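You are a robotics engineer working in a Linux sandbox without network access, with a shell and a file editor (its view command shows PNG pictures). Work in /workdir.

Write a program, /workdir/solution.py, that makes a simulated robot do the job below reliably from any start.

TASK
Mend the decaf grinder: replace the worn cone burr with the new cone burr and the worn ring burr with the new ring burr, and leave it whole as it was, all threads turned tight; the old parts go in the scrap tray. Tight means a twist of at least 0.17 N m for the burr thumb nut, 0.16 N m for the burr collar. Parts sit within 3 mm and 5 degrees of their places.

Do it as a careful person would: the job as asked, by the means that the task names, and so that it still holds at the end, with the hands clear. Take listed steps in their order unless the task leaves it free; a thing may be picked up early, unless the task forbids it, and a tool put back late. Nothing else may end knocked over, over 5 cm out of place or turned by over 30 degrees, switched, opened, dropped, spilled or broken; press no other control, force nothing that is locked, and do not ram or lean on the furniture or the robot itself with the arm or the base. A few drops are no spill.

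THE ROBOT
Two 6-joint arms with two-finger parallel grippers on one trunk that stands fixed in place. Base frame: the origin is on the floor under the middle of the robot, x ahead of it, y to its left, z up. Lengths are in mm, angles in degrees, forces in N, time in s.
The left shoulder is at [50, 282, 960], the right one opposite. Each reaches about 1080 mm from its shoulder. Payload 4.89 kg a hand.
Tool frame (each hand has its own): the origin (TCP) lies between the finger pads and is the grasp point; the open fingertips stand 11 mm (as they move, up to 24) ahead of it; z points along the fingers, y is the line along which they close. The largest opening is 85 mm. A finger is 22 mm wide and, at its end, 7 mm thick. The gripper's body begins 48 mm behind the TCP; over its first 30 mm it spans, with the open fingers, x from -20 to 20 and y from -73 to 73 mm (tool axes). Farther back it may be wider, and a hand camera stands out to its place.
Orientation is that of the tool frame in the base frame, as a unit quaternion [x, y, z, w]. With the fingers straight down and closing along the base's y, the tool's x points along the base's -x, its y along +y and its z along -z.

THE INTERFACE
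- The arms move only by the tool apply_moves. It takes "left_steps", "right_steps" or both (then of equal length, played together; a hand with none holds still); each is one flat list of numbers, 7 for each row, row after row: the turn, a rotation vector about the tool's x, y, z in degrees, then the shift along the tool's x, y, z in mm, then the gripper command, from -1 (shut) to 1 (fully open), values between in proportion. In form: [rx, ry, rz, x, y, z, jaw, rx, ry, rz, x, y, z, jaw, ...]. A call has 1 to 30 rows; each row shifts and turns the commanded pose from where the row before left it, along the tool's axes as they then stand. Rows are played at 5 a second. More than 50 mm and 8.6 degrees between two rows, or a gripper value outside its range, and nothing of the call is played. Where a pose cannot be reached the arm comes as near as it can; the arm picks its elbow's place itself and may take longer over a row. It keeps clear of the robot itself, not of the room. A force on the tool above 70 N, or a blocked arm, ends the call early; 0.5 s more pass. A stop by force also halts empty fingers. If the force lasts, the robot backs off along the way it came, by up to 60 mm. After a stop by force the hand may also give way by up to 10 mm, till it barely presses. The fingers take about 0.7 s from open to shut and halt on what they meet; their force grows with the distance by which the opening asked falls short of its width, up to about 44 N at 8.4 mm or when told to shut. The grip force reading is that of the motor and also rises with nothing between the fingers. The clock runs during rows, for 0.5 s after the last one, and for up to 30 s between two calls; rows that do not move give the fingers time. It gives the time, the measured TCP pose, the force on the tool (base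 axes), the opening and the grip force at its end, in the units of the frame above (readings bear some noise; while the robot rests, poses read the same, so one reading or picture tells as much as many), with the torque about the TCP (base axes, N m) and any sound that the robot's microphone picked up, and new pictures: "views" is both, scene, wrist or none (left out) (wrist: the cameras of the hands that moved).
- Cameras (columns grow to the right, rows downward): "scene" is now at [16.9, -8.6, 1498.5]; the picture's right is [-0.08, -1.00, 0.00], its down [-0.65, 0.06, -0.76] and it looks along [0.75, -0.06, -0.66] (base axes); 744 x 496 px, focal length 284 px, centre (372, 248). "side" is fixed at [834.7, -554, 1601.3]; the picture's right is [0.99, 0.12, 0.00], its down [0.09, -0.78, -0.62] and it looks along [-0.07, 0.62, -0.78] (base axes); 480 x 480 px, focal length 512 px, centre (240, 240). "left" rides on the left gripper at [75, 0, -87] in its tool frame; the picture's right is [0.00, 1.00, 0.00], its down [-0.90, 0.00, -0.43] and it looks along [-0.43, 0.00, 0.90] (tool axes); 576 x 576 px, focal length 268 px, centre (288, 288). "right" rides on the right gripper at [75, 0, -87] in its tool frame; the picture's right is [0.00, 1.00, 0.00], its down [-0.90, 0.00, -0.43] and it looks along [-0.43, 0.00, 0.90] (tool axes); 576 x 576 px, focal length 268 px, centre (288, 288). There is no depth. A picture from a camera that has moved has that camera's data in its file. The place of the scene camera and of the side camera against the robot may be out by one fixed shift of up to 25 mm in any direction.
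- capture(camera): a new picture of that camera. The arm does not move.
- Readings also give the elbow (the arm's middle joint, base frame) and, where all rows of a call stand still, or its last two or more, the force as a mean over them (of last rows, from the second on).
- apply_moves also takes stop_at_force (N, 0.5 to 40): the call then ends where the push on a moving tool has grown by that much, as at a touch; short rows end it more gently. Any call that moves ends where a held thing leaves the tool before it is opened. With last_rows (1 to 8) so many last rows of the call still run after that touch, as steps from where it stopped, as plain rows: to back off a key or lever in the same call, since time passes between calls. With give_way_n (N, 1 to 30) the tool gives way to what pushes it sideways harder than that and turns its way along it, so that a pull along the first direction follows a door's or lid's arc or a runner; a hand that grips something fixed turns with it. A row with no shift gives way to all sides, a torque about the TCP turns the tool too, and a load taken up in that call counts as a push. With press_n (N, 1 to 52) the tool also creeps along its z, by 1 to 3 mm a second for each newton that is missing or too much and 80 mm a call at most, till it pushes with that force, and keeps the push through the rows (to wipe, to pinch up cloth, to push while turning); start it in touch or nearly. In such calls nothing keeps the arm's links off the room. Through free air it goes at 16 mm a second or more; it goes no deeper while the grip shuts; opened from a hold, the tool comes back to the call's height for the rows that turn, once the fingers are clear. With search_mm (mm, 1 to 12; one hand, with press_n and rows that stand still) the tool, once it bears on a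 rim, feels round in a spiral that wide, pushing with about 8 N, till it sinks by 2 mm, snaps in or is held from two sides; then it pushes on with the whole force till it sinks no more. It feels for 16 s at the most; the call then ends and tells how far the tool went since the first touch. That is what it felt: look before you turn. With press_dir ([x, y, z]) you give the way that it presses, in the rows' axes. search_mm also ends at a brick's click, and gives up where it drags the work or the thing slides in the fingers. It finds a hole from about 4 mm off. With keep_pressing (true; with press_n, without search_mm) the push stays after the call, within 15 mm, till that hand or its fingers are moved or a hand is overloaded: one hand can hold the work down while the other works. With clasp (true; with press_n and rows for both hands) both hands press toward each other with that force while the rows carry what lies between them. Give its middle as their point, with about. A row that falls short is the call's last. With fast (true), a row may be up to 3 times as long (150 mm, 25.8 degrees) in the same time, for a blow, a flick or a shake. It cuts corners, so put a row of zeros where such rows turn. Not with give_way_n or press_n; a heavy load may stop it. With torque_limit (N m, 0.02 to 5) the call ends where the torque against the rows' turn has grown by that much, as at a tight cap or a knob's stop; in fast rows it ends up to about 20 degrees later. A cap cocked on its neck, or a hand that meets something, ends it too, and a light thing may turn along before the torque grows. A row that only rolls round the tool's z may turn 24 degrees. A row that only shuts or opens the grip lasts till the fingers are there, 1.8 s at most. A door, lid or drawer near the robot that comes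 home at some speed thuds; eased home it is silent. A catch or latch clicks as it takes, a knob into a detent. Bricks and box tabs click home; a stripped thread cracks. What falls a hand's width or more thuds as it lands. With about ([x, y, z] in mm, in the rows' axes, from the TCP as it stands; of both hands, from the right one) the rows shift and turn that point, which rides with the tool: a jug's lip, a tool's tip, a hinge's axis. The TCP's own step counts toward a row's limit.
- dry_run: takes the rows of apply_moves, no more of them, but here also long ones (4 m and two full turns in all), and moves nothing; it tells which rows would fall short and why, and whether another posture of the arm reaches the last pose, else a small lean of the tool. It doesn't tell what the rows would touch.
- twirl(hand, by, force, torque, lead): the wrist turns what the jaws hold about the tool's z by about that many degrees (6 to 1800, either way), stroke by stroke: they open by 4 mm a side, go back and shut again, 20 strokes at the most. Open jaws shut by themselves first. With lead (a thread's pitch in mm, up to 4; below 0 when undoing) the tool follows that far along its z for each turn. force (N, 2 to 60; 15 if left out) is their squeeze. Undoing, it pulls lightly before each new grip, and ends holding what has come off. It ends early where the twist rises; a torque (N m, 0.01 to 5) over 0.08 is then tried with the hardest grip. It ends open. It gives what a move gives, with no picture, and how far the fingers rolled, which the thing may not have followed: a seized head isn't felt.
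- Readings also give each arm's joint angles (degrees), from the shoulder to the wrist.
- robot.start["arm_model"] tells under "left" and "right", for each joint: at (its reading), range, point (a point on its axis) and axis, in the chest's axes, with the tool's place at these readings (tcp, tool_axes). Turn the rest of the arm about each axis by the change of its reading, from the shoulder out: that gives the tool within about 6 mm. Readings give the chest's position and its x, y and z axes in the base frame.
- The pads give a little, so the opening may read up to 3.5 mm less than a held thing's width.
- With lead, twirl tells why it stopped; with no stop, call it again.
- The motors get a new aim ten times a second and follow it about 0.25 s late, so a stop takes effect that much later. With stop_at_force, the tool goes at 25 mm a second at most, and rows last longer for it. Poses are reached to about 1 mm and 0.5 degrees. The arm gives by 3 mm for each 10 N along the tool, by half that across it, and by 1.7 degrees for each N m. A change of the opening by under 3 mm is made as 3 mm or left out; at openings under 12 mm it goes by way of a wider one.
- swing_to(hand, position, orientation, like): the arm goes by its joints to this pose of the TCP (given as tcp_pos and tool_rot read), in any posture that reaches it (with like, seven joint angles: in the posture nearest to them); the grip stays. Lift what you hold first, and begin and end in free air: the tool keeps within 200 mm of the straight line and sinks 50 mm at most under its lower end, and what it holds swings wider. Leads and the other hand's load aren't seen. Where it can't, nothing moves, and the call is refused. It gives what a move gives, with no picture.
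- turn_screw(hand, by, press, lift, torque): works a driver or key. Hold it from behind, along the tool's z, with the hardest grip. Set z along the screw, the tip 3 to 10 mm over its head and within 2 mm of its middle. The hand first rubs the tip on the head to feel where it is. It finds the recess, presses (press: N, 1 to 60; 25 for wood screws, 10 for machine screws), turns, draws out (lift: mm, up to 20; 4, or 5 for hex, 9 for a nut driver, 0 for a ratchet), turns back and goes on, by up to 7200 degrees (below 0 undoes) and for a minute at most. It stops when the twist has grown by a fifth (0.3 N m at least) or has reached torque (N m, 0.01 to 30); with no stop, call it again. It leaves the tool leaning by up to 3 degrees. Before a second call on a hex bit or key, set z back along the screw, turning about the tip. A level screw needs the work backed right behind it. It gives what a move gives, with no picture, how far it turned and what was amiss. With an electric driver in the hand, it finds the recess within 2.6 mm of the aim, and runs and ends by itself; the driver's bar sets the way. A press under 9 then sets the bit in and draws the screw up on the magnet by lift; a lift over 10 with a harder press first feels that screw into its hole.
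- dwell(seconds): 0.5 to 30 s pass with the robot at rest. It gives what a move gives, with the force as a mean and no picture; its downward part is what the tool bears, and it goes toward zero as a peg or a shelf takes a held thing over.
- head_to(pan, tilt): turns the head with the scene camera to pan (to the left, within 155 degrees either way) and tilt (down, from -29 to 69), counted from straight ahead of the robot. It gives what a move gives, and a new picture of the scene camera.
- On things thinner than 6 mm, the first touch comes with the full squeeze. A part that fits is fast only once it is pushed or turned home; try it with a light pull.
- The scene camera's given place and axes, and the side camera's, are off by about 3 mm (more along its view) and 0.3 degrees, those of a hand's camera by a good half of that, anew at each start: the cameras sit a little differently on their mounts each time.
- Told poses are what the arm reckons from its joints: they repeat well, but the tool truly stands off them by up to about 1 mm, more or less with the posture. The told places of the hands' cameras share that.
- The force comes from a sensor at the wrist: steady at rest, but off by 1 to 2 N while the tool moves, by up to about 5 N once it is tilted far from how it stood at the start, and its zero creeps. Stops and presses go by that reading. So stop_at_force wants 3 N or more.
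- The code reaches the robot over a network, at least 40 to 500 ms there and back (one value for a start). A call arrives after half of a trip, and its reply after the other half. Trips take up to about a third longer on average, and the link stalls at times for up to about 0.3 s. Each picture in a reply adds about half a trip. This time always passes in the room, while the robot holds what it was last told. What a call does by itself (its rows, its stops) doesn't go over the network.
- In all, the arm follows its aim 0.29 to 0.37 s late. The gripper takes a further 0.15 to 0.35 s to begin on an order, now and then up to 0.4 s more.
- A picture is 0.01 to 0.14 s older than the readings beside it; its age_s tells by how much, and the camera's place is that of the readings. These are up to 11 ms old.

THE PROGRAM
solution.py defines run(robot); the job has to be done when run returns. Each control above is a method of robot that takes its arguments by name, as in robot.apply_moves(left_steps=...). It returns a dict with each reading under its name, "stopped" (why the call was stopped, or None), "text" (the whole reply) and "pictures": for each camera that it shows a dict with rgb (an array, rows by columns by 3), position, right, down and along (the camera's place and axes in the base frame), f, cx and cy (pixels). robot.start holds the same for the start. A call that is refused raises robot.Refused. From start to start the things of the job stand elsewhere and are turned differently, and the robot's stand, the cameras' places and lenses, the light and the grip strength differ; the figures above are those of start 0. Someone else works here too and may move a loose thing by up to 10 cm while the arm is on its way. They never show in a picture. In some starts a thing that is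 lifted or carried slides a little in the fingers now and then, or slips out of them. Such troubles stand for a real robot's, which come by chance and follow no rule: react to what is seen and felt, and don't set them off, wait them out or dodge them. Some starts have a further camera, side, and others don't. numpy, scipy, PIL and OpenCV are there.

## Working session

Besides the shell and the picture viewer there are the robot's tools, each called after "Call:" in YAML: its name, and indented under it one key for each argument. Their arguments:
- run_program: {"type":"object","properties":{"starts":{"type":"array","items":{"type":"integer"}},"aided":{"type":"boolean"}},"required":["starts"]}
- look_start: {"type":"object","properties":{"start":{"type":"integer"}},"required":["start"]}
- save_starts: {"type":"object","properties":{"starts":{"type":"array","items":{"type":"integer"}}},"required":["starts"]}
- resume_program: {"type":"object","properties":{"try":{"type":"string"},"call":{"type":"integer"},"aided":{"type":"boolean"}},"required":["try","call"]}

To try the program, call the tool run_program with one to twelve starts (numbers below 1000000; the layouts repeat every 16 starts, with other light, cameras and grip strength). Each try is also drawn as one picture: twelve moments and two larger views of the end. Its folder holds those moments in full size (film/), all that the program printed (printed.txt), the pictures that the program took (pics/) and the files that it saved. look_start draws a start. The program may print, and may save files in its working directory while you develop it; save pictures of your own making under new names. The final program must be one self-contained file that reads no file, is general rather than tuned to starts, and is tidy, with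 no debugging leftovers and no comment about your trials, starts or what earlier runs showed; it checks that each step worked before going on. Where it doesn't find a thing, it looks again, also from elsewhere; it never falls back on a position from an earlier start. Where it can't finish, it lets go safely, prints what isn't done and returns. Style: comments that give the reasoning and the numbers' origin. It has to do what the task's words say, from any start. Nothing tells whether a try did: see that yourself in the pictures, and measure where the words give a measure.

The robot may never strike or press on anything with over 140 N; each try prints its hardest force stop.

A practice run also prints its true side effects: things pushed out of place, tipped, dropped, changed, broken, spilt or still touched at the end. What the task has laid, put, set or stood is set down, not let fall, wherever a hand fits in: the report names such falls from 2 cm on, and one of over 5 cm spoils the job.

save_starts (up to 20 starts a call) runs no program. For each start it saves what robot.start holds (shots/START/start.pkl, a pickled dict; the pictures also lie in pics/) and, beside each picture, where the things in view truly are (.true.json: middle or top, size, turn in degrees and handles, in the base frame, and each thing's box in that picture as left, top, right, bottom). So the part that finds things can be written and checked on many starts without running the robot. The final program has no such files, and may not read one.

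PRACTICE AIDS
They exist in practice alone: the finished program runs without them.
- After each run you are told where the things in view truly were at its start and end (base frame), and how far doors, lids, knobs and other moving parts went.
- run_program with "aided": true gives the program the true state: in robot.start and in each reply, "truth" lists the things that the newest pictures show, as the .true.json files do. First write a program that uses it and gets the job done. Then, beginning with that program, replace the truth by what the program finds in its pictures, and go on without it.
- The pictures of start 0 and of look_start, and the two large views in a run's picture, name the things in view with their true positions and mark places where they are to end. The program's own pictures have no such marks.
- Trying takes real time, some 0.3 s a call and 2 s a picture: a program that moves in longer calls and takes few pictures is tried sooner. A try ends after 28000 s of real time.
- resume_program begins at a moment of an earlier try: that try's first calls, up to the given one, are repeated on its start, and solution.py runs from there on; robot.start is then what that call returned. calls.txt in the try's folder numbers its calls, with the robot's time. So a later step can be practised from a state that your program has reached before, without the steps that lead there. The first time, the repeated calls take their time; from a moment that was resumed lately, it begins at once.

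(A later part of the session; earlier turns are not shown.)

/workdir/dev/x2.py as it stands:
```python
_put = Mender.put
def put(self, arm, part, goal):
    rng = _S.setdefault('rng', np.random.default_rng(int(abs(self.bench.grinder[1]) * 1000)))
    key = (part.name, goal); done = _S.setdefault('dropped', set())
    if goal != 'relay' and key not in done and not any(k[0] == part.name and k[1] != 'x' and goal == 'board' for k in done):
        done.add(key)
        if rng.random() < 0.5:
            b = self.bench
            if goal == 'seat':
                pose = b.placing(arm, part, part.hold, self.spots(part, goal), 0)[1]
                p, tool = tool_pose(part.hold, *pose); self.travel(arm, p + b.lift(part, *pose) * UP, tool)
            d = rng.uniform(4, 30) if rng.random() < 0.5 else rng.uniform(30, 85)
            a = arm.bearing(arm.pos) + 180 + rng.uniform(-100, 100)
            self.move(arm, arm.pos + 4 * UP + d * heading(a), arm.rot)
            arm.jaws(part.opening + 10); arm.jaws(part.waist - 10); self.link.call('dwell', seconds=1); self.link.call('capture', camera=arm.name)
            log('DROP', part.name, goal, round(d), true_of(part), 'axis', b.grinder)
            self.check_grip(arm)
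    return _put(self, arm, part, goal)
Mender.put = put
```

Call:
run_program:
  starts: [16,17,18,21,22,24,25,27,30,31]
  aided: true

```text
start 16: the program ran to its end; ended at 1607 s after 385 calls; force stops 0; side effects: burr nut on the floor; picture: runs/018_start16/film.png
truly, at the start (base frame, mm): grinder motor unit middle [838.0, -68.0, 829.0], turned -52.0 degrees; new cone burr middle [714.0, 13.0, 785.0], turned -160.0 degrees; new ring burr middle [783.0, 110.0, 784.0], turned 129.0 degrees; burr thumb nut middle [845.0, -63.0, 881.0], turned -52.0 degrees; burr collar middle [845.0, -63.0, 869.0], turned -52.0 degrees; burr scrap top [797.0, -240.0, 776.0], turned -89.0 degrees; scrap tray middle [797.0, -240.0, 784.0], turned -89.0 degrees
truly, at the end (base frame, mm): grinder motor unit middle [838.0, -68.0, 829.0], turned -52.0 degrees; new cone burr middle [714.0, 13.0, 785.0], turned -160.0 degrees; new ring burr middle [783.0, 110.0, 784.0], turned 129.0 degrees; burr thumb nut middle [557.0, 1686.0, 7.0], turned -38.0 degrees; burr collar middle [913.0, -193.0, 791.0], turned -68.0 degrees; worn cone burr middle [845.0, -63.0, 861.0], turned -52.0 degrees; worn ring burr middle [797.0, -232.0, 788.0], turned 9.0 degrees; burr scrap top [797.0, -240.0, 776.0], turned -89.0 degrees; scrap tray middle [797.0, -240.0, 784.0], turned -89.0 degrees
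384 stopping: the nut was not found

start 17: the program ran to its end; ended at 1186 s after 262 calls; force stops 0; side effects: none; picture: runs/018_start17/film.png
truly, at the start (base frame, mm): grinder motor unit middle [804.0, -117.0, 829.0], turned -85.0 degrees; new cone burr middle [725.0, 8.0, 785.0], turned 122.0 degrees; new ring burr middle [801.0, -4.0, 784.0], turned 107.0 degrees; burr thumb nut middle [813.0, -116.0, 881.0], turned -85.0 degrees; burr collar middle [813.0, -116.0, 869.0], turned -85.0 degrees; worn cone burr middle [813.0, -116.0, 861.0], turned -85.0 degrees; worn ring burr middle [813.0, -116.0, 860.0], turned -85.0 degrees; burr scrap top [734.0, -262.0, 776.0], turned -92.0 degrees; scrap tray middle [734.0, -262.0, 784.0], turned -92.0 degrees
truly, at the end (base frame, mm): grinder motor unit middle [804.0, -117.0, 829.0], turned -85.0 degrees; new cone burr middle [725.0, 8.0, 785.0], turned 122.0 degrees; new ring burr middle [801.0, -4.0, 784.0], turned 107.0 degrees; burr thumb nut middle [813.0, -116.0, 881.0], turned -85.0 degrees; burr collar middle [802.0, -111.0, 879.0], turned 63.0 degrees; worn cone burr middle [813.0, -116.0, 861.0], turned -85.0 degrees; worn ring burr middle [813.0, -116.0, 860.0], turned -85.0 degrees; burr scrap top [734.0, -262.0, 776.0], turned -92.0 degrees; scrap tray middle [734.0, -262.0, 784.0], turned -92.0 degrees
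261 stopping: the collar was not found

start 18: the program ran to its end; ended at 1766 s after 422 calls; force stops 0; side effects: burr cone on the floor; picture: runs/018_start18/film.png
truly, at the start (base frame, mm): grinder motor unit middle [790.0, 18.0, 829.0], turned -97.0 degrees; new cone burr middle [917.0, 194.0, 785.0], turned -120.0 degrees; new ring burr middle [825.0, 231.0, 784.0], turned 172.0 degrees; burr thumb nut middle [799.0, 17.0, 881.0], turned -97.0 degrees; burr collar middle [799.0, 17.0, 869.0], turned -97.0 degrees; worn cone burr middle [799.0, 17.0, 861.0], turned -97.0 degrees; worn ring burr middle [799.0, 17.0, 860.0], turned -97.0 degrees; burr scrap top [792.0, -151.0, 776.0], turned -92.0 degrees; scrap tray middle [792.0, -151.0, 784.0], turned -92.0 degrees
truly, at the end (base frame, mm): grinder motor unit middle [790.0, 18.0, 829.0], turned -97.0 degrees; new cone burr middle [415.0, -35.0, 12.0], turned -14.0 degrees; new ring burr middle [825.0, 231.0, 784.0], turned 172.0 degrees; burr thumb nut middle [851.0, 140.0, 779.0], turned -93.0 degrees; burr collar middle [755.0, 181.0, 791.0], turned 44.0 degrees; worn cone burr middle [797.0, -110.0, 789.0], turned -171.0 degrees; worn ring burr middle [783.0, -154.0, 788.0], turned -67.0 degrees; burr scrap top [792.0, -151.0, 776.0], turned -92.0 degrees; scrap tray middle [792.0, -151.0, 784.0], turned -92.0 degrees
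420 stopping: the new cone burr was not found

start 21: the program ran to its end; ended at 1187 s after 262 calls; force stops 0; side effects: burr collar on the floor; picture: runs/018_start21/film.png
truly, at the start (base frame, mm): grinder motor unit middle [765.0, 76.0, 829.0], turned -83.0 degrees; new cone burr middle [740.0, -28.0, 785.0], turned -114.0 degrees; new ring burr middle [881.0, 264.0, 784.0], turned 113.0 degrees; burr thumb nut middle [773.0, 78.0, 881.0], turned -83.0 degrees; burr collar middle [773.0, 78.0, 869.0], turned -83.0 degrees; worn cone burr middle [773.0, 78.0, 861.0], turned -83.0 degrees; worn ring burr middle [773.0, 78.0, 860.0], turned -83.0 degrees; burr scrap top [745.0, -159.0, 776.0], turned -90.0 degrees; scrap tray middle [745.0, -159.0, 784.0], turned -90.0 degrees; grinder service board middle [779.0, 47.0, 766.0], turned -90.0 degrees
truly, at the end (base frame, mm): grinder motor unit middle [765.0, 76.0, 829.0], turned -83.0 degrees; new cone burr middle [740.0, -28.0, 785.0], turned -114.0 degrees; new ring burr middle [881.0, 264.0, 784.0], turned 113.0 degrees; burr thumb nut middle [773.0, 78.0, 881.0], turned -83.0 degrees; burr collar middle [227.0, 140.0, 30.0], turned 114.0 degrees; worn cone burr middle [773.0, 78.0, 861.0], turned -83.0 degrees; worn ring burr middle [773.0, 78.0, 860.0], turned -83.0 degrees; burr scrap top [745.0, -159.0, 776.0], turned -90.0 degrees; scrap tray middle [745.0, -159.0, 784.0], turned -90.0 degrees
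261 stopping: the collar was not found

start 22: the program ran to its end; ended at 365 s after 105 calls; force stops 0; side effects: none; picture: runs/018_start22/film.png
truly, at the start (base frame, mm): grinder motor unit middle [804.0, -30.0, 829.0], turned -73.0 degrees; new cone burr middle [678.0, -106.0, 785.0], turned 97.0 degrees; new ring burr middle [870.0, 99.0, 784.0], turned -51.0 degrees; burr thumb nut middle [812.0, -27.0, 881.0], turned -73.0 degrees; burr collar middle [812.0, -27.0, 869.0], turned -73.0 degrees; burr scrap top [737.0, -261.0, 776.0], turned -90.0 degrees; scrap tray middle [737.0, -261.0, 784.0], turned -90.0 degrees
truly, at the end (base frame, mm): grinder motor unit middle [804.0, -30.0, 829.0], turned -73.0 degrees; new cone burr middle [678.0, -106.0, 785.0], turned 97.0 degrees; new ring burr middle [870.0, 99.0, 784.0], turned -51.0 degrees; burr thumb nut middle [812.0, -27.0, 881.0], turned -73.0 degrees; burr collar middle [792.0, -125.0, 802.0], turned 118.0 degrees; worn cone burr middle [812.0, -27.0, 861.0], turned -73.0 degrees; worn ring burr middle [812.0, -27.0, 860.0], turned -73.0 degrees; burr scrap top [737.0, -261.0, 776.0], turned -90.0 degrees; scrap tray middle [737.0, -261.0, 784.0], turned -90.0 degrees
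104 stopping: there is no way to take the collar

start 24: the program ran to its end; ended at 898 s after 248 calls; force stops 0; side effects: burr old cone was dropped, not set down; picture: runs/018_start24/film.png
truly, at the start (base frame, mm): grinder motor unit middle [814.0, -46.0, 829.0], turned -91.0 degrees; new cone burr middle [778.0, 87.0, 785.0], turned 160.0 degrees; new ring burr middle [870.0, 231.0, 784.0], turned -161.0 degrees; burr thumb nut middle [823.0, -46.0, 881.0], turned -91.0 degrees; burr collar middle [823.0, -46.0, 869.0], turned -91.0 degrees; burr scrap top [793.0, -231.0, 776.0], turned -89.0 degrees; scrap tray middle [793.0, -231.0, 784.0], turned -89.0 degrees
truly, at the end (base frame, mm): grinder motor unit middle [814.0, -46.0, 829.0], turned -91.0 degrees; new cone burr middle [778.0, 87.0, 785.0], turned 160.0 degrees; new ring burr middle [870.0, 231.0, 784.0], turned -161.0 degrees; burr thumb nut middle [906.0, -160.0, 779.0], turned -117.0 degrees; burr collar middle [740.0, 181.0, 791.0], turned -86.0 degrees; worn cone burr middle [781.0, -132.0, 784.0], turned 68.0 degrees; worn ring burr middle [802.0, -228.0, 788.0], turned -136.0 degrees; burr scrap top [793.0, -231.0, 776.0], turned -89.0 degrees; scrap tray middle [793.0, -231.0, 784.0], turned -89.0 degrees
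247 stopping: there is no way to take the worn cone burr

start 25: the program ran to its end; ended at 1179 s after 267 calls; force stops 0; side effects: burr collar on the floor; picture: runs/018_start25/film.png
truly, at the start (base frame, mm): grinder motor unit middle [887.0, -98.0, 829.0], turned -99.0 degrees; new cone burr middle [940.0, 230.0, 785.0], turned -178.0 degrees; new ring burr middle [874.0, 105.0, 784.0], turned -8.0 degrees; burr thumb nut middle [896.0, -100.0, 881.0], turned -99.0 degrees; burr collar middle [896.0, -100.0, 869.0], turned -99.0 degrees; worn cone burr middle [896.0, -100.0, 861.0], turned -99.0 degrees; worn ring burr middle [896.0, -100.0, 860.0], turned -99.0 degrees; burr scrap top [884.0, -263.0, 776.0], turned -91.0 degrees; scrap tray middle [884.0, -263.0, 784.0], turned -91.0 degrees
truly, at the end (base frame, mm): grinder motor unit middle [887.0, -98.0, 829.0], turned -99.0 degrees; new cone burr middle [940.0, 230.0, 785.0], turned -178.0 degrees; new ring burr middle [874.0, 105.0, 784.0], turned -8.0 degrees; burr thumb nut middle [896.0, -100.0, 881.0], turned -99.0 degrees; burr collar middle [1238.0, -1853.0, 30.0], turned -125.0 degrees; worn cone burr middle [896.0, -100.0, 861.0], turned -99.0 degrees; worn ring burr middle [896.0, -100.0, 860.0], turned -99.0 degrees; burr scrap top [884.0, -263.0, 776.0], turned -91.0 degrees
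265 stopping: the collar was not found

start 27: the program ran to its end; ended at 2505 s after 737 calls; force stops 0; side effects: burr ring on the floor; picture: runs/018_start27/film.png
truly, at the start (base frame, mm): grinder motor unit middle [783.0, -46.0, 829.0], turned -70.0 degrees; new cone burr middle [922.0, 212.0, 785.0], turned 93.0 degrees; new ring burr middle [930.0, 141.0, 784.0], turned -125.0 degrees; burr thumb nut middle [791.0, -43.0, 881.0], turned -70.0 degrees; burr collar middle [791.0, -43.0, 869.0], turned -70.0 degrees; worn cone burr middle [791.0, -43.0, 861.0], turned -70.0 degrees; worn ring burr middle [791.0, -43.0, 860.0], turned -70.0 degrees; burr scrap top [787.0, -203.0, 776.0], turned -91.0 degrees; scrap tray middle [787.0, -203.0, 784.0], turned -91.0 degrees
truly, at the end (base frame, mm): 
736 stopping: the new ring burr was not found

start 30: the program ran to its end; ended at 1564 s after 368 calls; force stops 0; side effects: none; picture: runs/018_start30/film.png
truly, at the start (base frame, mm): grinder motor unit middle [791.0, -121.0, 829.0], turned -89.0 degrees; new cone burr middle [744.0, 10.0, 785.0], turned 59.0 degrees; new ring burr middle [785.0, 199.0, 784.0], turned -147.0 degrees; burr thumb nut middle [800.0, -121.0, 881.0], turned -89.0 degrees; burr collar middle [800.0, -121.0, 869.0], turned -89.0 degrees; burr scrap top [729.0, -267.0, 776.0], turned -90.0 degrees; scrap tray middle [729.0, -267.0, 784.0], turned -90.0 degrees
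truly, at the end (base frame, mm): grinder motor unit middle [791.0, -121.0, 829.0], turned -89.0 degrees; new cone burr middle [744.0, 10.0, 785.0], turned 59.0 degrees; new ring burr middle [785.0, 199.0, 784.0], turned -147.0 degrees; burr thumb nut middle [768.0, -94.0, 855.0], turned 49.0 degrees; burr collar middle [719.0, 107.0, 791.0], turned -74.0 degrees; worn cone burr middle [800.0, -121.0, 861.0], turned -89.0 degrees; worn ring burr middle [730.0, -275.0, 788.0], turned -104.0 degrees; burr scrap top [729.0, -267.0, 776.0], turned -90.0 degrees; scrap tray middle [729.0, -267.0, 784.0], turned -90.0 degrees
366 stopping: the nut was not found

start 31: the program ran to its end; ended at 1180 s after 346 calls; force stops 0; side effects: none; picture: runs/018_start31/film.png
truly, at the start (base frame, mm): grinder motor unit middle [767.0, 41.0, 829.0], turned -99.0 degrees; new cone burr middle [787.0, 139.0, 785.0], turned 22.0 degrees; new ring burr middle [886.0, 25.0, 784.0], turned -11.0 degrees; burr thumb nut middle [776.0, 40.0, 881.0], turned -99.0 degrees; burr collar middle [776.0, 40.0, 869.0], turned -99.0 degrees; worn cone burr middle [776.0, 40.0, 861.0], turned -99.0 degrees; worn ring burr middle [776.0, 40.0, 860.0], turned -99.0 degrees; burr scrap top [785.0, -201.0, 776.0], turned -90.0 degrees; scrap tray middle [785.0, -201.0, 784.0], turned -90.0 degrees
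truly, at the end (base frame, mm): grinder motor unit middle [767.0, 41.0, 829.0], turned -99.0 degrees; new cone burr middle [763.0, 110.0, 784.0], turned -86.0 degrees; new ring burr middle [886.0, 25.0, 784.0], turned -11.0 degrees; burr thumb nut middle [745.0, 212.0, 779.0], turned -81.0 degrees; burr collar middle [873.0, 188.0, 791.0], turned -84.0 degrees; worn cone burr middle [785.0, -159.0, 789.0], turned -88.0 degrees; worn ring burr middle [775.0, -205.0, 788.0], turned -69.0 degrees; burr scrap top [784.0, -201.0, 776.0], turned -90.0 degrees; scrap tray middle [784.0, -201.0, 784.0], turned -90.0 degrees
345 stopping: there is no way to take the new cone burr
```

```bash
cd /workdir
for s in 16 17 18 21 22 24 25 27 30 31; do echo "-- $s"; grep -h "DROP\|inspect.*True\|nip_up\|stopping\|while set\|passing" runs/018_start$s/log.txt | awk '/DROP/{d=1} d' | sed 's/near \[[^]]*\] //; s/  */ /g; s/ burr//g; s/ axis.*//' | cut -c1-150 | awk '/DROP/{n=0} {if(n<3||/stopping|nip/)print; n++}'; done
```

```text
-- 16
[113 t364] DROP worn ring tray 30 true [719.0, -49.0, 784.0] y-54.0 t0
[135 t462] inspect worn ring True [0.81, 0.61, 0.31] [719.9 -48. 783.3] tilt 0 true [719.0, -49.0, 784.0] y-54.0 t0
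[164 t511] inspect worn ring True [0.78] [ 798.4 -231.1 787.4] tilt 0 true [797.0, -232.0, 788.0] y9.0 t0
[211 t782] DROP nut board 61 true [557.0, 1686.0, 7.0] y-38.0 t180
[384 t1574] ## stopping: the nut was not found
-- 17
[91 t330] DROP collar board 9 true [802.0, -111.0, 879.0] y63.0 t30
[261 t1152] ## stopping: the collar was not found
-- 18
[94 t362] DROP collar board 20 true [755.0, 181.0, 791.0] y44.0 t0
[114 t467] inspect collar True [0.79, 0.56, 0.27] [755.3 181.7 790.4] tilt 0 true [755.0, 181.0, 791.0] y44.0 t0
[143 t525] inspect worn ring True [0.81] [ 782.4 -153.5 787.4] tilt 0 true [783.0, -154.0, 788.0] y-67.0 t0
[241 t900] DROP new cone seat 50 true [415.0, -35.0, 12.0] y-14.0 t103
[420 t1740] ## stopping: the new cone was not found
-- 21
[100 t332] DROP collar board 79 true [227.0, 140.0, 30.0] y114.0 t90
[261 t1154] ## stopping: the collar was not found
-- 22
[96 t316] DROP collar board 47 true [792.0, -125.0, 802.0] y118.0 t117
[104 t332] inspect collar True [0.62, 0.51, 0.5] [776.6 -55. 802.3] tilt 90 true [792.0, -125.0, 802.0] y118.0 t117
[104 t332] ## stopping: there is no way to take the collar
-- 24
[97 t336] DROP collar board 46 true [741.0, -155.0, 804.0] y-105.0 t31
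[120 t439] inspect collar True [0.76, 0.76, 0.66] [ 741.4 -157.1 804.2] tilt 31 true [741.0, -155.0, 804.0] y-105.0 t31
[149 t512] inspect collar True [0.82, 0.52, 0.21] [741.3 179.6 791.4] tilt 0 true [740.0, 181.0, 791.0] y-86.0 t0
[236 t847] DROP worn cone tray 64 true [781.0, -132.0, 784.0] y68.0 t103
[247 t864] inspect worn cone True [0.63, 0.6, 0.47] [807.5 -88.3 787.2] tilt 104 true [781.0, -132.0, 784.0] y68.0 t103
[247 t864] ## stopping: there is no way to take the worn cone
-- 25
[97 t328] DROP collar board 75 true [857.0, -1606.0, 30.0] y-31.0 t90
[265 t1144] ## stopping: the collar was not found
-- 27
[328 t966] DROP nut seat 55 true [779.0, -95.0, 849.0] y-80.0 t0
[337 t981] inspect nut True [0.82, 0.53, 0.31] [779.1 -93.9 849.4] tilt 0 true [779.0, -95.0, 849.0] y-80.0 t0
[427 t1251] nip_up nut True twists [0.02, 0.0, 0.01, 0.03, 0.03, 0.03, 0.03, 0.04, 0.02, 0.03, 0.03, 0.02, 0.02, 0.04, 0.03, 0.09, 0.12, 0.16, 0.21, 0
[499 t1396] DROP new ring seat 27 true [582.0, -127.0, 133.0] y88.0 t91
[550 t1585] inspect new ring True [0.65, 0.55, 0.52] [680.2 350.3 781.5] tilt 87 true [582.0, -127.0, 133.0] y88.0 t91
[736 t2487] ## stopping: the new ring was not found
-- 30
[119 t384] DROP worn ring tray 40 true [775.0, -158.0, 862.0] y-89.0 t25
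[128 t398] inspect worn ring True [0.86, 0.84, 0.81] [ 775.6 -156.9 861.7] tilt 24 true [775.0, -158.0, 862.0] y-89.0 t25
[153 t456] inspect worn ring True [0.81, 0.6, 0.28] [ 730.3 -274.2 787.5] tilt 0 true [730.0, -275.0, 788.0] y-104.0 t0
[189 t714] DROP nut board 29 true [768.0, -94.0, 855.0] y49.0 t96
[366 t1537] ## stopping: the nut was not found
-- 31
[224 t754] DROP worn cone tray 27 true [745.0, -25.0, 785.0] y84.0 t179
[248 t857] inspect worn cone True [0.85, 0.48, 0.4] [744.1 -25.3 785. ] tilt 180 true [745.0, -25.0, 785.0] y84.0 t179
[279 t938] inspect worn cone True [0.73, 0.38, 0.38] [ 784.2 -158.2 789.2] tilt 180 true [785.0, -159.0, 789.0] y-88.0 t180
[345 t1146] ## stopping: there is no way to take the new cone
```

```bash
cd /workdir; ls; cat build.sh; wc -l src/*.py; ls runs | tail -30
```

```text
backup
build.sh
dev
pics
runs
shots
show_truth.py
solution.py
src
start0
#!/bin/bash
# build.sh [dev [state.pkl]]
cd /workdir
python - "$@" <<'PY'
import sys,glob
s='\n'.join(open(f).read() for f in sorted(glob.glob('src/*.py'))).replace('\n\n\n\n','\n\n\n')
if len(sys.argv)>1:
    h=open('dev/hooks.py').read()
    if len(sys.argv)>2: h=h.replace('_RESUME = None',f'_RESUME = "/workdir/{sys.argv[2]}"')
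    import os
    if os.environ.get('X'): h=h.replace('#EXTRA',open(os.environ['X']).read())
    s+=h
open('solution.py','w').write(s)
compile(s,'solution.py','exec')
PY
   17 src/00_head.py
  183 src/10_arm.py
  293 src/20_vision.py
  215 src/30_things.py
  319 src/40_bench.py
  319 src/50_look.py
  291 src/60_work.py
   40 src/90_run.py
 1677 total
012_start0
013_start0
014_start0
014_start1
014_start10
014_start13
014_start2
014_start3
014_start7
014_start9
015_start11
015_start3
015_start4
015_start5
015_start6
015_start8
016_start12
016_start4
016_start9
017_start4
018_start16
018_start17
018_start18
018_start21
018_start22
018_start24
018_start25
018_start27
018_start30
018_start31
```

```bash
cd /workdir; cat src/00_head.py src/10_arm.py src/20_vision.py
```

```text
"""Changes both burrs of the decaf grinder.

The order is the leaflet's: collar off, worn ring out, nut off, worn cone out, then
new cone, nut, new ring, collar. Everything is found by fitting the parts' outlines
to the hand cameras' pictures. One hand does all the work on the grinder; the other
only fetches or clears away what that hand can't reach.
"""

import copy
import functools
import itertools

import cv2
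import numpy as np
from scipy import ndimage
from scipy.spatial.transform import Rotation


# ---------------------------------------------------------------- geometry

UP = np.array([0.0, 0.0, 1.0])
FLIP = np.diag([-1.0, 1.0, -1.0])        # fingers straight down, closing along y


def unit(v):
    v = np.asarray(v, float)
    return v / max(np.linalg.norm(v), 1e-12)


def turn(axis, degrees):
    return cv2.Rodrigues(unit(axis) * np.radians(degrees))[0]


def wrap(degrees, period=360.0):
    return (degrees + period / 2) % period - period / 2


def heading(degrees):
    return np.array([np.cos(np.radians(degrees)), np.sin(np.radians(degrees)), 0.0])


def tilt_to(axis):
    """The shortest rotation that takes UP to axis."""
    c = np.cross(UP, axis)
    if np.linalg.norm(c) < 1e-9:
        return np.eye(3) if axis[2] > 0 else turn([1, 0, 0], 180)
    return turn(c, np.degrees(np.arctan2(np.linalg.norm(c), axis[2])))


def angle_between(a, b):
    return float(np.degrees(np.arccos(np.clip(np.dot(unit(a), unit(b)), -1, 1))))


def down(yaw=0.0, lean=0.0):
    """Tool pointing down. At yaw 0 the camera is on the robot's side; a lean
    swings the fingers away from the camera's side, about the closing line."""
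    return turn(UP, yaw) @ FLIP @ turn([0, 1, 0], -lean)


def yaw_of(R):
    flat = tilt_to(-R[:, 2]).T @ R
    return float(np.degrees(np.arctan2(-flat[1, 0], -flat[0, 0])))


def tip_ahead(width):
    """How far the fingertips stand ahead of the TCP: each swings on a 57.5 mm
    link, which gives the stated 11 mm when open and 24 mm when nearly shut."""
    return np.sqrt(57.5 ** 2 - (37.0 - (85.4 - width) / 2) ** 2) - 33.0


class Trouble(Exception):
    """A step did not work and can't be put right."""


class Setback(Trouble):
    """A step did not work, but a new look and a new try may mend that."""


# ---------------------------------------------------------------- the arms

class Arm:
    """One hand: its readings, its reach and its plain moves."""

    def __init__(self, link, name):
        self.link, self.name = link, name
        start = link.reading
        joints = start["arm_model"][name]
        point, axis = np.array(joints["point"]), np.array(joints["axis"])
        self.base = point[0] + start["chest position"]
        self.side = 1.0 if name == "left" else -1.0
        across = axis[1]

        def in_plane(v):
            return np.linalg.norm(v - across * (v @ across))

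        self.offset = abs((point[5] - point[0]) @ across)
        self.length = in_plane(point[3] - point[1]) + in_plane(point[4] - point[3])
        self.wrist = abs((point[6] - point[5]) @ axis[5])
        self.tool = abs((joints["tcp"] - point[5]) @ axis[6])
        self.opening, self.load, self.parked = self.width, None, False
        self.rest = np.array([560.0, 380.0 * self.side, 1080.0])    # high, and out of the other's way
        self.camera = HandCamera()

    pos = property(lambda self: np.array(self.link.reading[self.name + "_tcp_pos"], float))
    rot = property(lambda self: Rotation.from_quat(self.link.reading[self.name + "_tool_rot"]).as_matrix())
    width = property(lambda self: self.link.reading[self.name + "_grip_width"])
    force = property(lambda self: np.array(self.link.reading[self.name + "_ft_force"], float))
    twist = property(lambda self: self.link.reading[self.name + "_torque"][2])

    def bearing(self, p):
        """The direction of the arm's plane when its wrist is over p."""
        d = p[:2] - self.base[:2]
        inward = np.arcsin(min(1.0, self.offset / np.linalg.norm(d)))
        return float(np.degrees(np.arctan2(d[1], d[0]) + self.side * inward))

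    def wrist_at(self, p, R):
        """The middles of the last two joint housings, and the direction of the arm's plane."""
        last = p - self.tool * R[:, 2]
        ahead = heading(self.bearing(last))
        x, y, z = R[:, 2]
        link = unit((x * ahead[0] + y * ahead[1]) * UP - z * ahead)
        return last, last - self.wrist * link, ahead

    def spare_reach(self, p, R):
        """How many mm the arm is short of full stretch at this pose."""
        _, wrist, ahead = self.wrist_at(p, R)
        return self.length - np.hypot((wrist - self.base) @ ahead, wrist[2] - self.base[2])

    def body(self, p, R, width):
        """Points on the hand and on the wrist's housings, which are some 110 mm thick. Those
        far behind the fingers are less well known, and are taken to hang a little lower."""
        last, wrist, ahead = self.wrist_at(p, R)
        forearm = wrist + self.side * self.offset * np.array([-ahead[1], ahead[0], 0.0])
        hand = hand_points(round(width))
        hand = p + hand @ R.T + np.clip((hand[:, 2:] + 30) / 10, -6, 0) * UP
        return np.concatenate([hand] + [c + 55 * BALL for c in (last, wrist, forearm)])

    def roll(self, p, R):
        """About the last joint's angle, which may be 175 degrees either way."""
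        return wrap(yaw_of(R) - self.bearing(p - self.tool * R[:, 2]))

    def between(self, a, b, mm, degrees):
        """Poses from a to b. The yaw goes the way round that the wrist allows."""
        (p0, R0), (p1, R1) = a, b
        y0, y1 = (self.roll(p, R) + self.bearing(p - self.tool * R[:, 2]) for p, R in (a, b))
        swing = angle_between(R0[:, 2], R1[:, 2]) + abs(y1 - y0)
        n = int(max(1, np.ceil(np.linalg.norm(p1 - p0) / mm), np.ceil(swing / degrees)))
        return [(p0 + (p1 - p0) * t,
                 tilt_to(-unit(R0[:, 2] * (1 - t) + R1[:, 2] * t)) @ down(y0 + (y1 - y0) * t))
                for t in np.arange(1, n + 1) / n]

    def play(self, rows, **options):
        """Plays rows of turn and shift; returns why it stopped, or None."""
        jaw = float(np.clip(self.opening / 42.5 - 1, -1, 1))
        for i in range(0, len(rows), 30):
            steps = [float(v) for row in rows[i:i + 30] for v in (*row, jaw)]
            stopped = self.link.call("apply_moves", **{self.name + "_steps": steps}, **options)["stopped"]
            if stopped:
                return stopped
        return None

    def follow(self, poses, mm=30.0, **options):
        """Moves through the poses in straight lines, mm to a row."""
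        rows, here = [], (self.pos, self.rot)
        for pose in poses:
            for p, R in self.between(here, pose, mm, 7.5):
                rows.append([*Rotation.from_matrix(here[1].T @ R).as_rotvec(degrees=True),
                             *(here[1].T @ (p - here[0]))])
                here = (p, R)
        if "stop_at_force" not in options:
            rows.append([0] * 6)         # lets the arm catch up before it is read
        return self.play(rows, **options)

    def settle(self, p, R, within=0.25):
        """Takes out the millimetre or so by which a long move misses."""
        for _ in range(5):
            off = Rotation.from_matrix(self.rot.T @ R).magnitude()
            if np.linalg.norm(self.pos - p) < within and np.degrees(off) < within:
                break
            self.follow([(p, R)])

    def jaws(self, opening):
        self.opening = opening
        self.play([[0] * 6])
        return self.width

    def picture(self):
        picture = self.link.call("capture", camera=self.name)["pictures"][self.name]
        return View(picture, self.camera, self.pos, self.rot, self.width)


class Link:
    """The robot and its newest readings."""

    def __init__(self, robot):
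        self.robot, self.reading = robot, dict(robot.start)

    def call(self, control, **arguments):
        self.reading.update(getattr(self.robot, control)(**arguments))
        return self.reading

# ---------------------------------------------------------------- seeing

class HandCamera:
    """What is known of the error in a hand camera's told pose: a shift (mm) and
    a turn (degrees) in the tool's axes, and how sure each is."""

    def __init__(self):
        self.reset()

    def reset(self):
        self.error = np.zeros(6)
        self.sureness = np.diag([1 / 1.5] * 3 + [1 / 0.17] * 3) ** 2    # as the robot's notes state


def sample(image, uv):
    """Bilinear reading of an image at points of any array shape."""
    flat = np.nan_to_num(uv).reshape(-1, 2).astype(np.float32)
    n = len(flat)
    rows = -(-n // 1024)
    flat = np.resize(flat, (rows, 1024, 2))
    got = cv2.remap(image, flat[..., 0], flat[..., 1], cv2.INTER_LINEAR, borderMode=cv2.BORDER_CONSTANT)
    return got.reshape(rows * 1024, -1)[:n].reshape(uv.shape[:-1] + image.shape[2:])


class View:
    """A hand camera's picture, with its edges worked out."""

    def __init__(self, picture, camera, tcp, tool, width):
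        self.camera, self.tcp, self.tool = camera, tcp, tool
        self.told = np.array(picture["position"], float)
        self.axes = np.array([picture[k] for k in ("right", "down", "along")], float)
        self.f = picture["f"]
        self.middle = np.array([picture["cx"], picture["cy"]]) - 0.5
        self.rgb = np.asarray(picture["rgb"], np.float32)
        smooth = cv2.GaussianBlur(self.rgb, (0, 0), 0.8)
        self.slope = np.dstack([cv2.Sobel(smooth, cv2.CV_32F, *d, scale=1 / 8) for d in ((1, 0), (0, 1))])
        # Slopes count against the local brightness, so that an edge weighs the same in shadow.
        self.light = cv2.GaussianBlur(self.rgb.mean(2), (0, 0), 2.0) + 15
        gx, gy = (self.slope[..., i:i + 3] / self.light[..., None] for i in (0, 3))
        xx, yy, xy = (gx * gx).mean(2), (gy * gy).mean(2), (gx * gy).mean(2)
        hand = [*hand_blocks(width)[:6], block((-33, 33), (-30, 30), (-64, -65))]
        self.free = self.unmasked([tcp + corners @ tool.T for corners in hand])
        # Edge direction as a doubled angle: 1 along a clear edge, 0 on average in grain or clutter.
        self.grain = np.dstack([xx - yy, 2 * xy]) * (self.free / (xx + yy + 0.015 ** 2))[..., None]

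    def pose(self, error=None):
        error = self.camera.error if error is None else error
        twist = Rotation.from_rotvec(self.tool @ np.radians(error[3:])).as_matrix()
        return self.told + self.tool @ error[:3], self.axes @ twist.T

    eye = property(lambda self: self.pose()[0])

    def from_tool(self):
        """The same view in the tool's own frame, for what the hand holds."""
        own = copy.copy(self)
        own.told, own.axes = (self.told - self.tcp) @ self.tool, self.axes @ self.tool
        own.tcp, own.tool = np.zeros(3), np.eye(3)
        return own

    def project(self, points, error=None):
        eye, axes = self.pose(error)
        d = (points - eye) @ axes.T
        return self.middle + self.f * d[..., :2] / np.maximum(d[..., 2:], 1.0)

    def on_level(self, uv, z):
        """Where the rays through these pixels meet the level z."""
        eye, axes = self.pose()
        uv = np.asarray(uv, float)
        ray = np.concatenate([(uv - self.middle) / self.f, np.ones(uv.shape[:-1] + (1,))], -1) @ axes
        return eye + ray * (z - eye[2]) / np.minimum(ray[..., 2:], -1e-3)

    def unmasked(self, solids):
        """1 where none of these solids, each given by its corners, is in the way."""
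        free = np.ones(self.rgb.shape[:2], np.float32)
        free[:2], free[-2:], free[:, :2], free[:, -2:] = 0, 0, 0, 0
        for corners in solids:
            cv2.fillConvexPoly(free, cv2.convexHull(np.round(self.project(corners)).astype(np.int32)), 0)
        return cv2.erode(free, np.ones((5, 5), np.uint8))

    def behind(self, solids):
        """The same view, for things that these solids would hide."""
        other = copy.copy(self)
        other.free = self.free * self.unmasked(solids)
        other.grain = self.grain * other.free[..., None]
        return other

    def shows(self, point):
        return sample(self.free, self.project(point[None]))[0] > 0.5

    def normals(self, points, tangents):
        uv = self.project(points)
        along = self.project(points + 0.1 * tangents) - uv
        along /= np.maximum(np.linalg.norm(along, axis=-1, keepdims=True), 1e-9)
        return uv, np.stack([-along[..., 1], along[..., 0]], -1)

    def agreement(self, points, tangents, shifts):
        """For each shift of an outline: how well the picture's edges run along it
        (sum over its points), and how many of its points can be seen."""
        _, n = self.normals(points, tangents)
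        doubled = np.stack([n[:, 0] ** 2 - n[:, 1] ** 2, 2 * n[:, 0] * n[:, 1]], -1).astype(np.float32)
        uv = self.project(points + shifts[:, None])
        return (sample(self.grain, uv) * doubled).sum((1, 2)), sample(self.free, uv).sum(1)

    def nearest_edges(self, points, tangents, reach):
        """For each point of an outline: the edge across it within reach pixels,
        the edge's normal, and a weight that is 0 where there is none."""
        uv, n = self.normals(points, tangents)
        steps = np.arange(-reach - 0.5, reach + 0.75, 0.5)
        line = uv[:, None] + steps[:, None] * n[:, None]
        gx, gy = sample(self.slope[..., :3].copy(), line), sample(self.slope[..., 3:].copy(), line)
        nx, ny = n[:, 0, None, None], n[:, 1, None, None]
        across = np.sqrt(((gx * nx + gy * ny) ** 2).mean(2))
        along = np.sqrt(((gx * ny - gy * nx) ** 2).mean(2))
        a, b, c = across[:, :-2], across[:, 1:-1], across[:, 2:]
        peak = (b >= a) & (b > c) & (b > 1.7 * along[:, 1:-1])
        merit = np.where(peak, np.sqrt(b), 0) * np.exp(-(steps[1:-1] / reach) ** 2)
        i, k = np.arange(len(uv)), merit.argmax(1)
        a, b, c = a[i, k], b[i, k], c[i, k]
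        offset = steps[k + 1] + 0.25 * np.clip((a - c) / np.minimum(a - 2 * b + c, -1e-6), -1, 1)
        contrast = (b / (sample(self.light, uv) + 1)) ** 2
        weight = (merit[i, k] > 0) * contrast / (contrast + 0.025 ** 2) * (sample(self.free, uv) > 0.99)
        return uv + offset[:, None] * n, n, weight


def block(x, y, z):
    return np.array([[a, b, c] for a in x for b in y for c in z], float)


def hand_blocks(width):
    """The hand as boxes in the tool's axes: pads, finger links, knuckles, body,
    and last the wrist and the camera."""
    tip, half = tip_ahead(width), width / 2
    blocks = []
    for s in (-1, 1):
        blocks += [block((-11, 11), (s * half, s * (half + 7)), (tip, tip - 38)),
                   block((-8, 8), (s * (half + 7), s * (half + 14)), (tip - 6, tip - 38)),
                   block((-19, 19), (s * (half + 4), s * (half + 31)), (tip - 37, -48))]
    return blocks + [block((-20, 20), (-half - 31, half + 31), (-48, -78)),
                     block((-38, 38), (-38, 38), (-62, -78)),
                     block((-42, 42), (-42, 42), (-78, -300)),
                     block((42, 103), (-24, 24), (-74, -125))]


@functools.lru_cache(maxsize=None)
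def hand_points(width):
    """Points on the faces of those boxes, closest at the fingertips."""
    faces = []
    for corners in hand_blocks(width):
        low, high = corners.min(0), corners.max(0)
        spacing = 5 + max(0, -high[2]) / 6
        points = block(*(np.linspace(a, b, int((b - a) / spacing) + 2) for a, b in zip(low, high)))
        faces.append(points[((points == low) | (points == high)).any(1)])
    return np.concatenate(faces)


BALL = np.array([unit(v) for v in block(*[(-1, 0, 1)] * 3) if v.any()])


def circle(radius, z, count=48):
    a = np.arange(count) * 2 * np.pi / count
    return (np.stack([radius * np.cos(a), radius * np.sin(a), np.full(count, z)], -1),
            np.stack([-np.sin(a), np.cos(a), np.zeros(count)], -1))


def line(a, b, count):
    a, b = np.array(a, float), np.array(b, float)
    return a + (b - a) * ((np.arange(count) + 0.5) / count)[:, None], np.tile(unit(b - a), (count, 1))


def joined(pieces):
    return np.concatenate([p for p, _ in pieces]), np.concatenate([t for _, t in pieces])


class Shape:
    """A turned part. Its profile is (radius, height) from its foot up; bores are
    the radii of the hole at its foot and its top."""

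    def __init__(self, profile, bores):
        self.profile, self.bores = np.array(profile, float), bores
        self.radius, self.height = self.profile[:, 0].max(), self.profile[-1, 1]

    def inside(self, points, margin=0.0):
        r, z = np.hypot(points[..., 0], points[..., 1]), points[..., 2]
        return ((z > -margin) & (z < self.height + margin)
                & (r < np.interp(z, self.profile[:, 1], self.profile[:, 0]) + margin))

    def outline(self, eye):
        """The edges seen from eye, both in the part's own axes: rims and flanks."""
        pieces = [circle(self.profile[-1, 0], self.height), circle(self.bores[1], self.height, 36),
                  circle(*self.profile[0], 36), circle(self.bores[0], 0.0, 24)]
        far, toward = np.hypot(*eye[:2]), np.degrees(np.arctan2(eye[1], eye[0]))
        for (r0, z0), (r1, z1) in zip(self.profile, self.profile[1:]):
            if z1 - z0 < 1:
                pieces.append(circle(*max((r0, z0), (r1, z1)), 36))
                continue
            cosine = (r0 + (r1 - r0) * (eye[2] - z0) / (z1 - z0)) / max(far, 1e-6)
            for s in (-1, 1) if abs(cosine) < 1 else ():
                out = heading(toward + s * np.degrees(np.arccos(cosine)))
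                pieces.append(line(r0 * out + z0 * UP, r1 * out + z1 * UP, int((z1 - z0) / 3) + 1))
        points, tangents = joined(pieces)
        rays = (eye - points) / np.linalg.norm(eye - points, axis=1, keepdims=True)
        hidden = self.inside(points[:, None] + np.arange(1.0, 40.0, 1.5)[:, None] * rays[:, None], -0.3).any(1)
        return points[~hidden], tangents[~hidden]


def grid(half, step):
    """Level shifts on a square or oblong grid, as an array of rows by columns."""
    x, y = (np.arange(-int(h / step), int(h / step) + 1) * step for h in np.broadcast_to(half, 2))
    return np.stack([*np.meshgrid(x, y, indexing="ij"), np.zeros((len(x), len(y)))], -1)


def scan(outline, foot, R, views, shifts, slack=0):
    """The mean agreement of an outline with the views at each shift of a grid.
    Each view may be out by slack cells."""
    total, count = 0.0, 0.0
    for view in views:
        own, tangents = outline(R.T @ (view.eye - foot))
        if len(own):
            got, seen = (a.reshape(shifts.shape[:2]) for a in
                         view.agreement(foot + own @ R.T, tangents @ R.T, shifts.reshape(-1, 3)))
            total = total + ndimage.maximum_filter(got / len(own), 2 * slack + 1)
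            count = count + seen / len(own)
    return total / np.maximum(count, 0.8) + np.zeros(shifts.shape[:2])


def best_shift(outline, foot, R, views, half, step):
    shifts = grid(half, step)
    score = scan(outline, foot, R, views, shifts)
    at = np.unravel_index(score.argmax(), score.shape)
    return foot + shifts[at], float(score[at])


def fit(outline, foot, R, views, loose=(5, 5, 1, 1, 1, 0), reaches=(4, 3, 2, 2, 1.5), learn=False):
    """Moves a thing till its outline lies on the edges in the views.

    foot and R are its pose; loose says how far that may be out: along and about
    the base axes, in mm and degrees. With learn, the camera's error is fitted
    too and kept. Returns the pose and the share of the outline that is met."""
    camera = views[0].camera
    prior = np.zeros((12, 12))
    prior[:6, :6] = np.diag(1 / np.maximum(loose, 1e-3) ** 2)
    prior[6:, 6:] = camera.sureness if learn else np.eye(6) * 1e6
    x, known = np.zeros(12), camera.error.copy()

    def posed(x):
        return foot + x[:3], Rotation.from_rotvec(np.radians(x[3:6])).as_matrix() @ R

    for reach in reaches:
        normal, pull, met, seen = prior.copy(), -prior @ x, 0.0, 0.0
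        p, Q = posed(x)
        for view in views:
            own, tangents = outline(Q.T @ (view.eye - p))
            if not len(own):
                continue
            edge, n, weight = view.nearest_edges(p + own @ Q.T, tangents @ Q.T, reach)

            def misses(x):
                p, Q = posed(x)
                error = known + x[6:] if view.camera is camera else None
                return ((edge - view.project(p + own @ Q.T, error)) * n).sum(1)

            miss = misses(x)
            J = np.stack([(miss - misses(x + 0.01 * e)) / 0.01 for e in np.eye(12)[:12 if learn else 6]], 1)
            J = np.pad(J, ((0, 0), (0, 12 - J.shape[1])))
            met += (weight * (np.abs(miss) < 1.0)).sum()
            seen += sample(view.free, edge).sum()
            weight = weight / (1 + (2.5 * miss / reach) ** 2)
            normal += J.T @ (J * weight[:, None])
            pull += J.T @ (weight * miss)
        x += np.linalg.solve(normal, pull)
        if learn:
            camera.error = known + x[6:]
    if learn:
        camera.sureness = np.linalg.inv(np.linalg.inv(normal)[6:, 6:])
    return (*posed(x), met / max(seen, 20.0))


def calibrate(outline, foot, views):
    """Learns a camera's error from views of one upright thing of known height, with
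    the wrist rolled differently: the error turns with the hand, the thing does not."""
    camera, level = views[0].camera, np.eye(3)
    rows, seems = [np.eye(5)[2:] * 0.2], [np.zeros(3)]
    for view in views:
        seen = best_shift(outline, foot, level, [view], 12, 0.4)[0]
        ray = seen + outline(view.eye - seen)[0].mean(0) - view.eye
        rows.append(np.hstack([np.eye(2), np.outer(ray[:2] / ray[2], view.tool[2]) - view.tool[:2]]))
        seems.append(seen[:2])
    x = np.linalg.lstsq(np.vstack(rows), np.concatenate(seems), rcond=None)[0]
    camera.error[:3] += x[2:]
    foot, _, met = fit(outline, np.array([*x[:2], foot[2]]), level, views, (5, 5, 0.2, 0, 0, 0),
                       (3, 2, 2, 1.5, 1.5), learn=True)
    return foot, met
```

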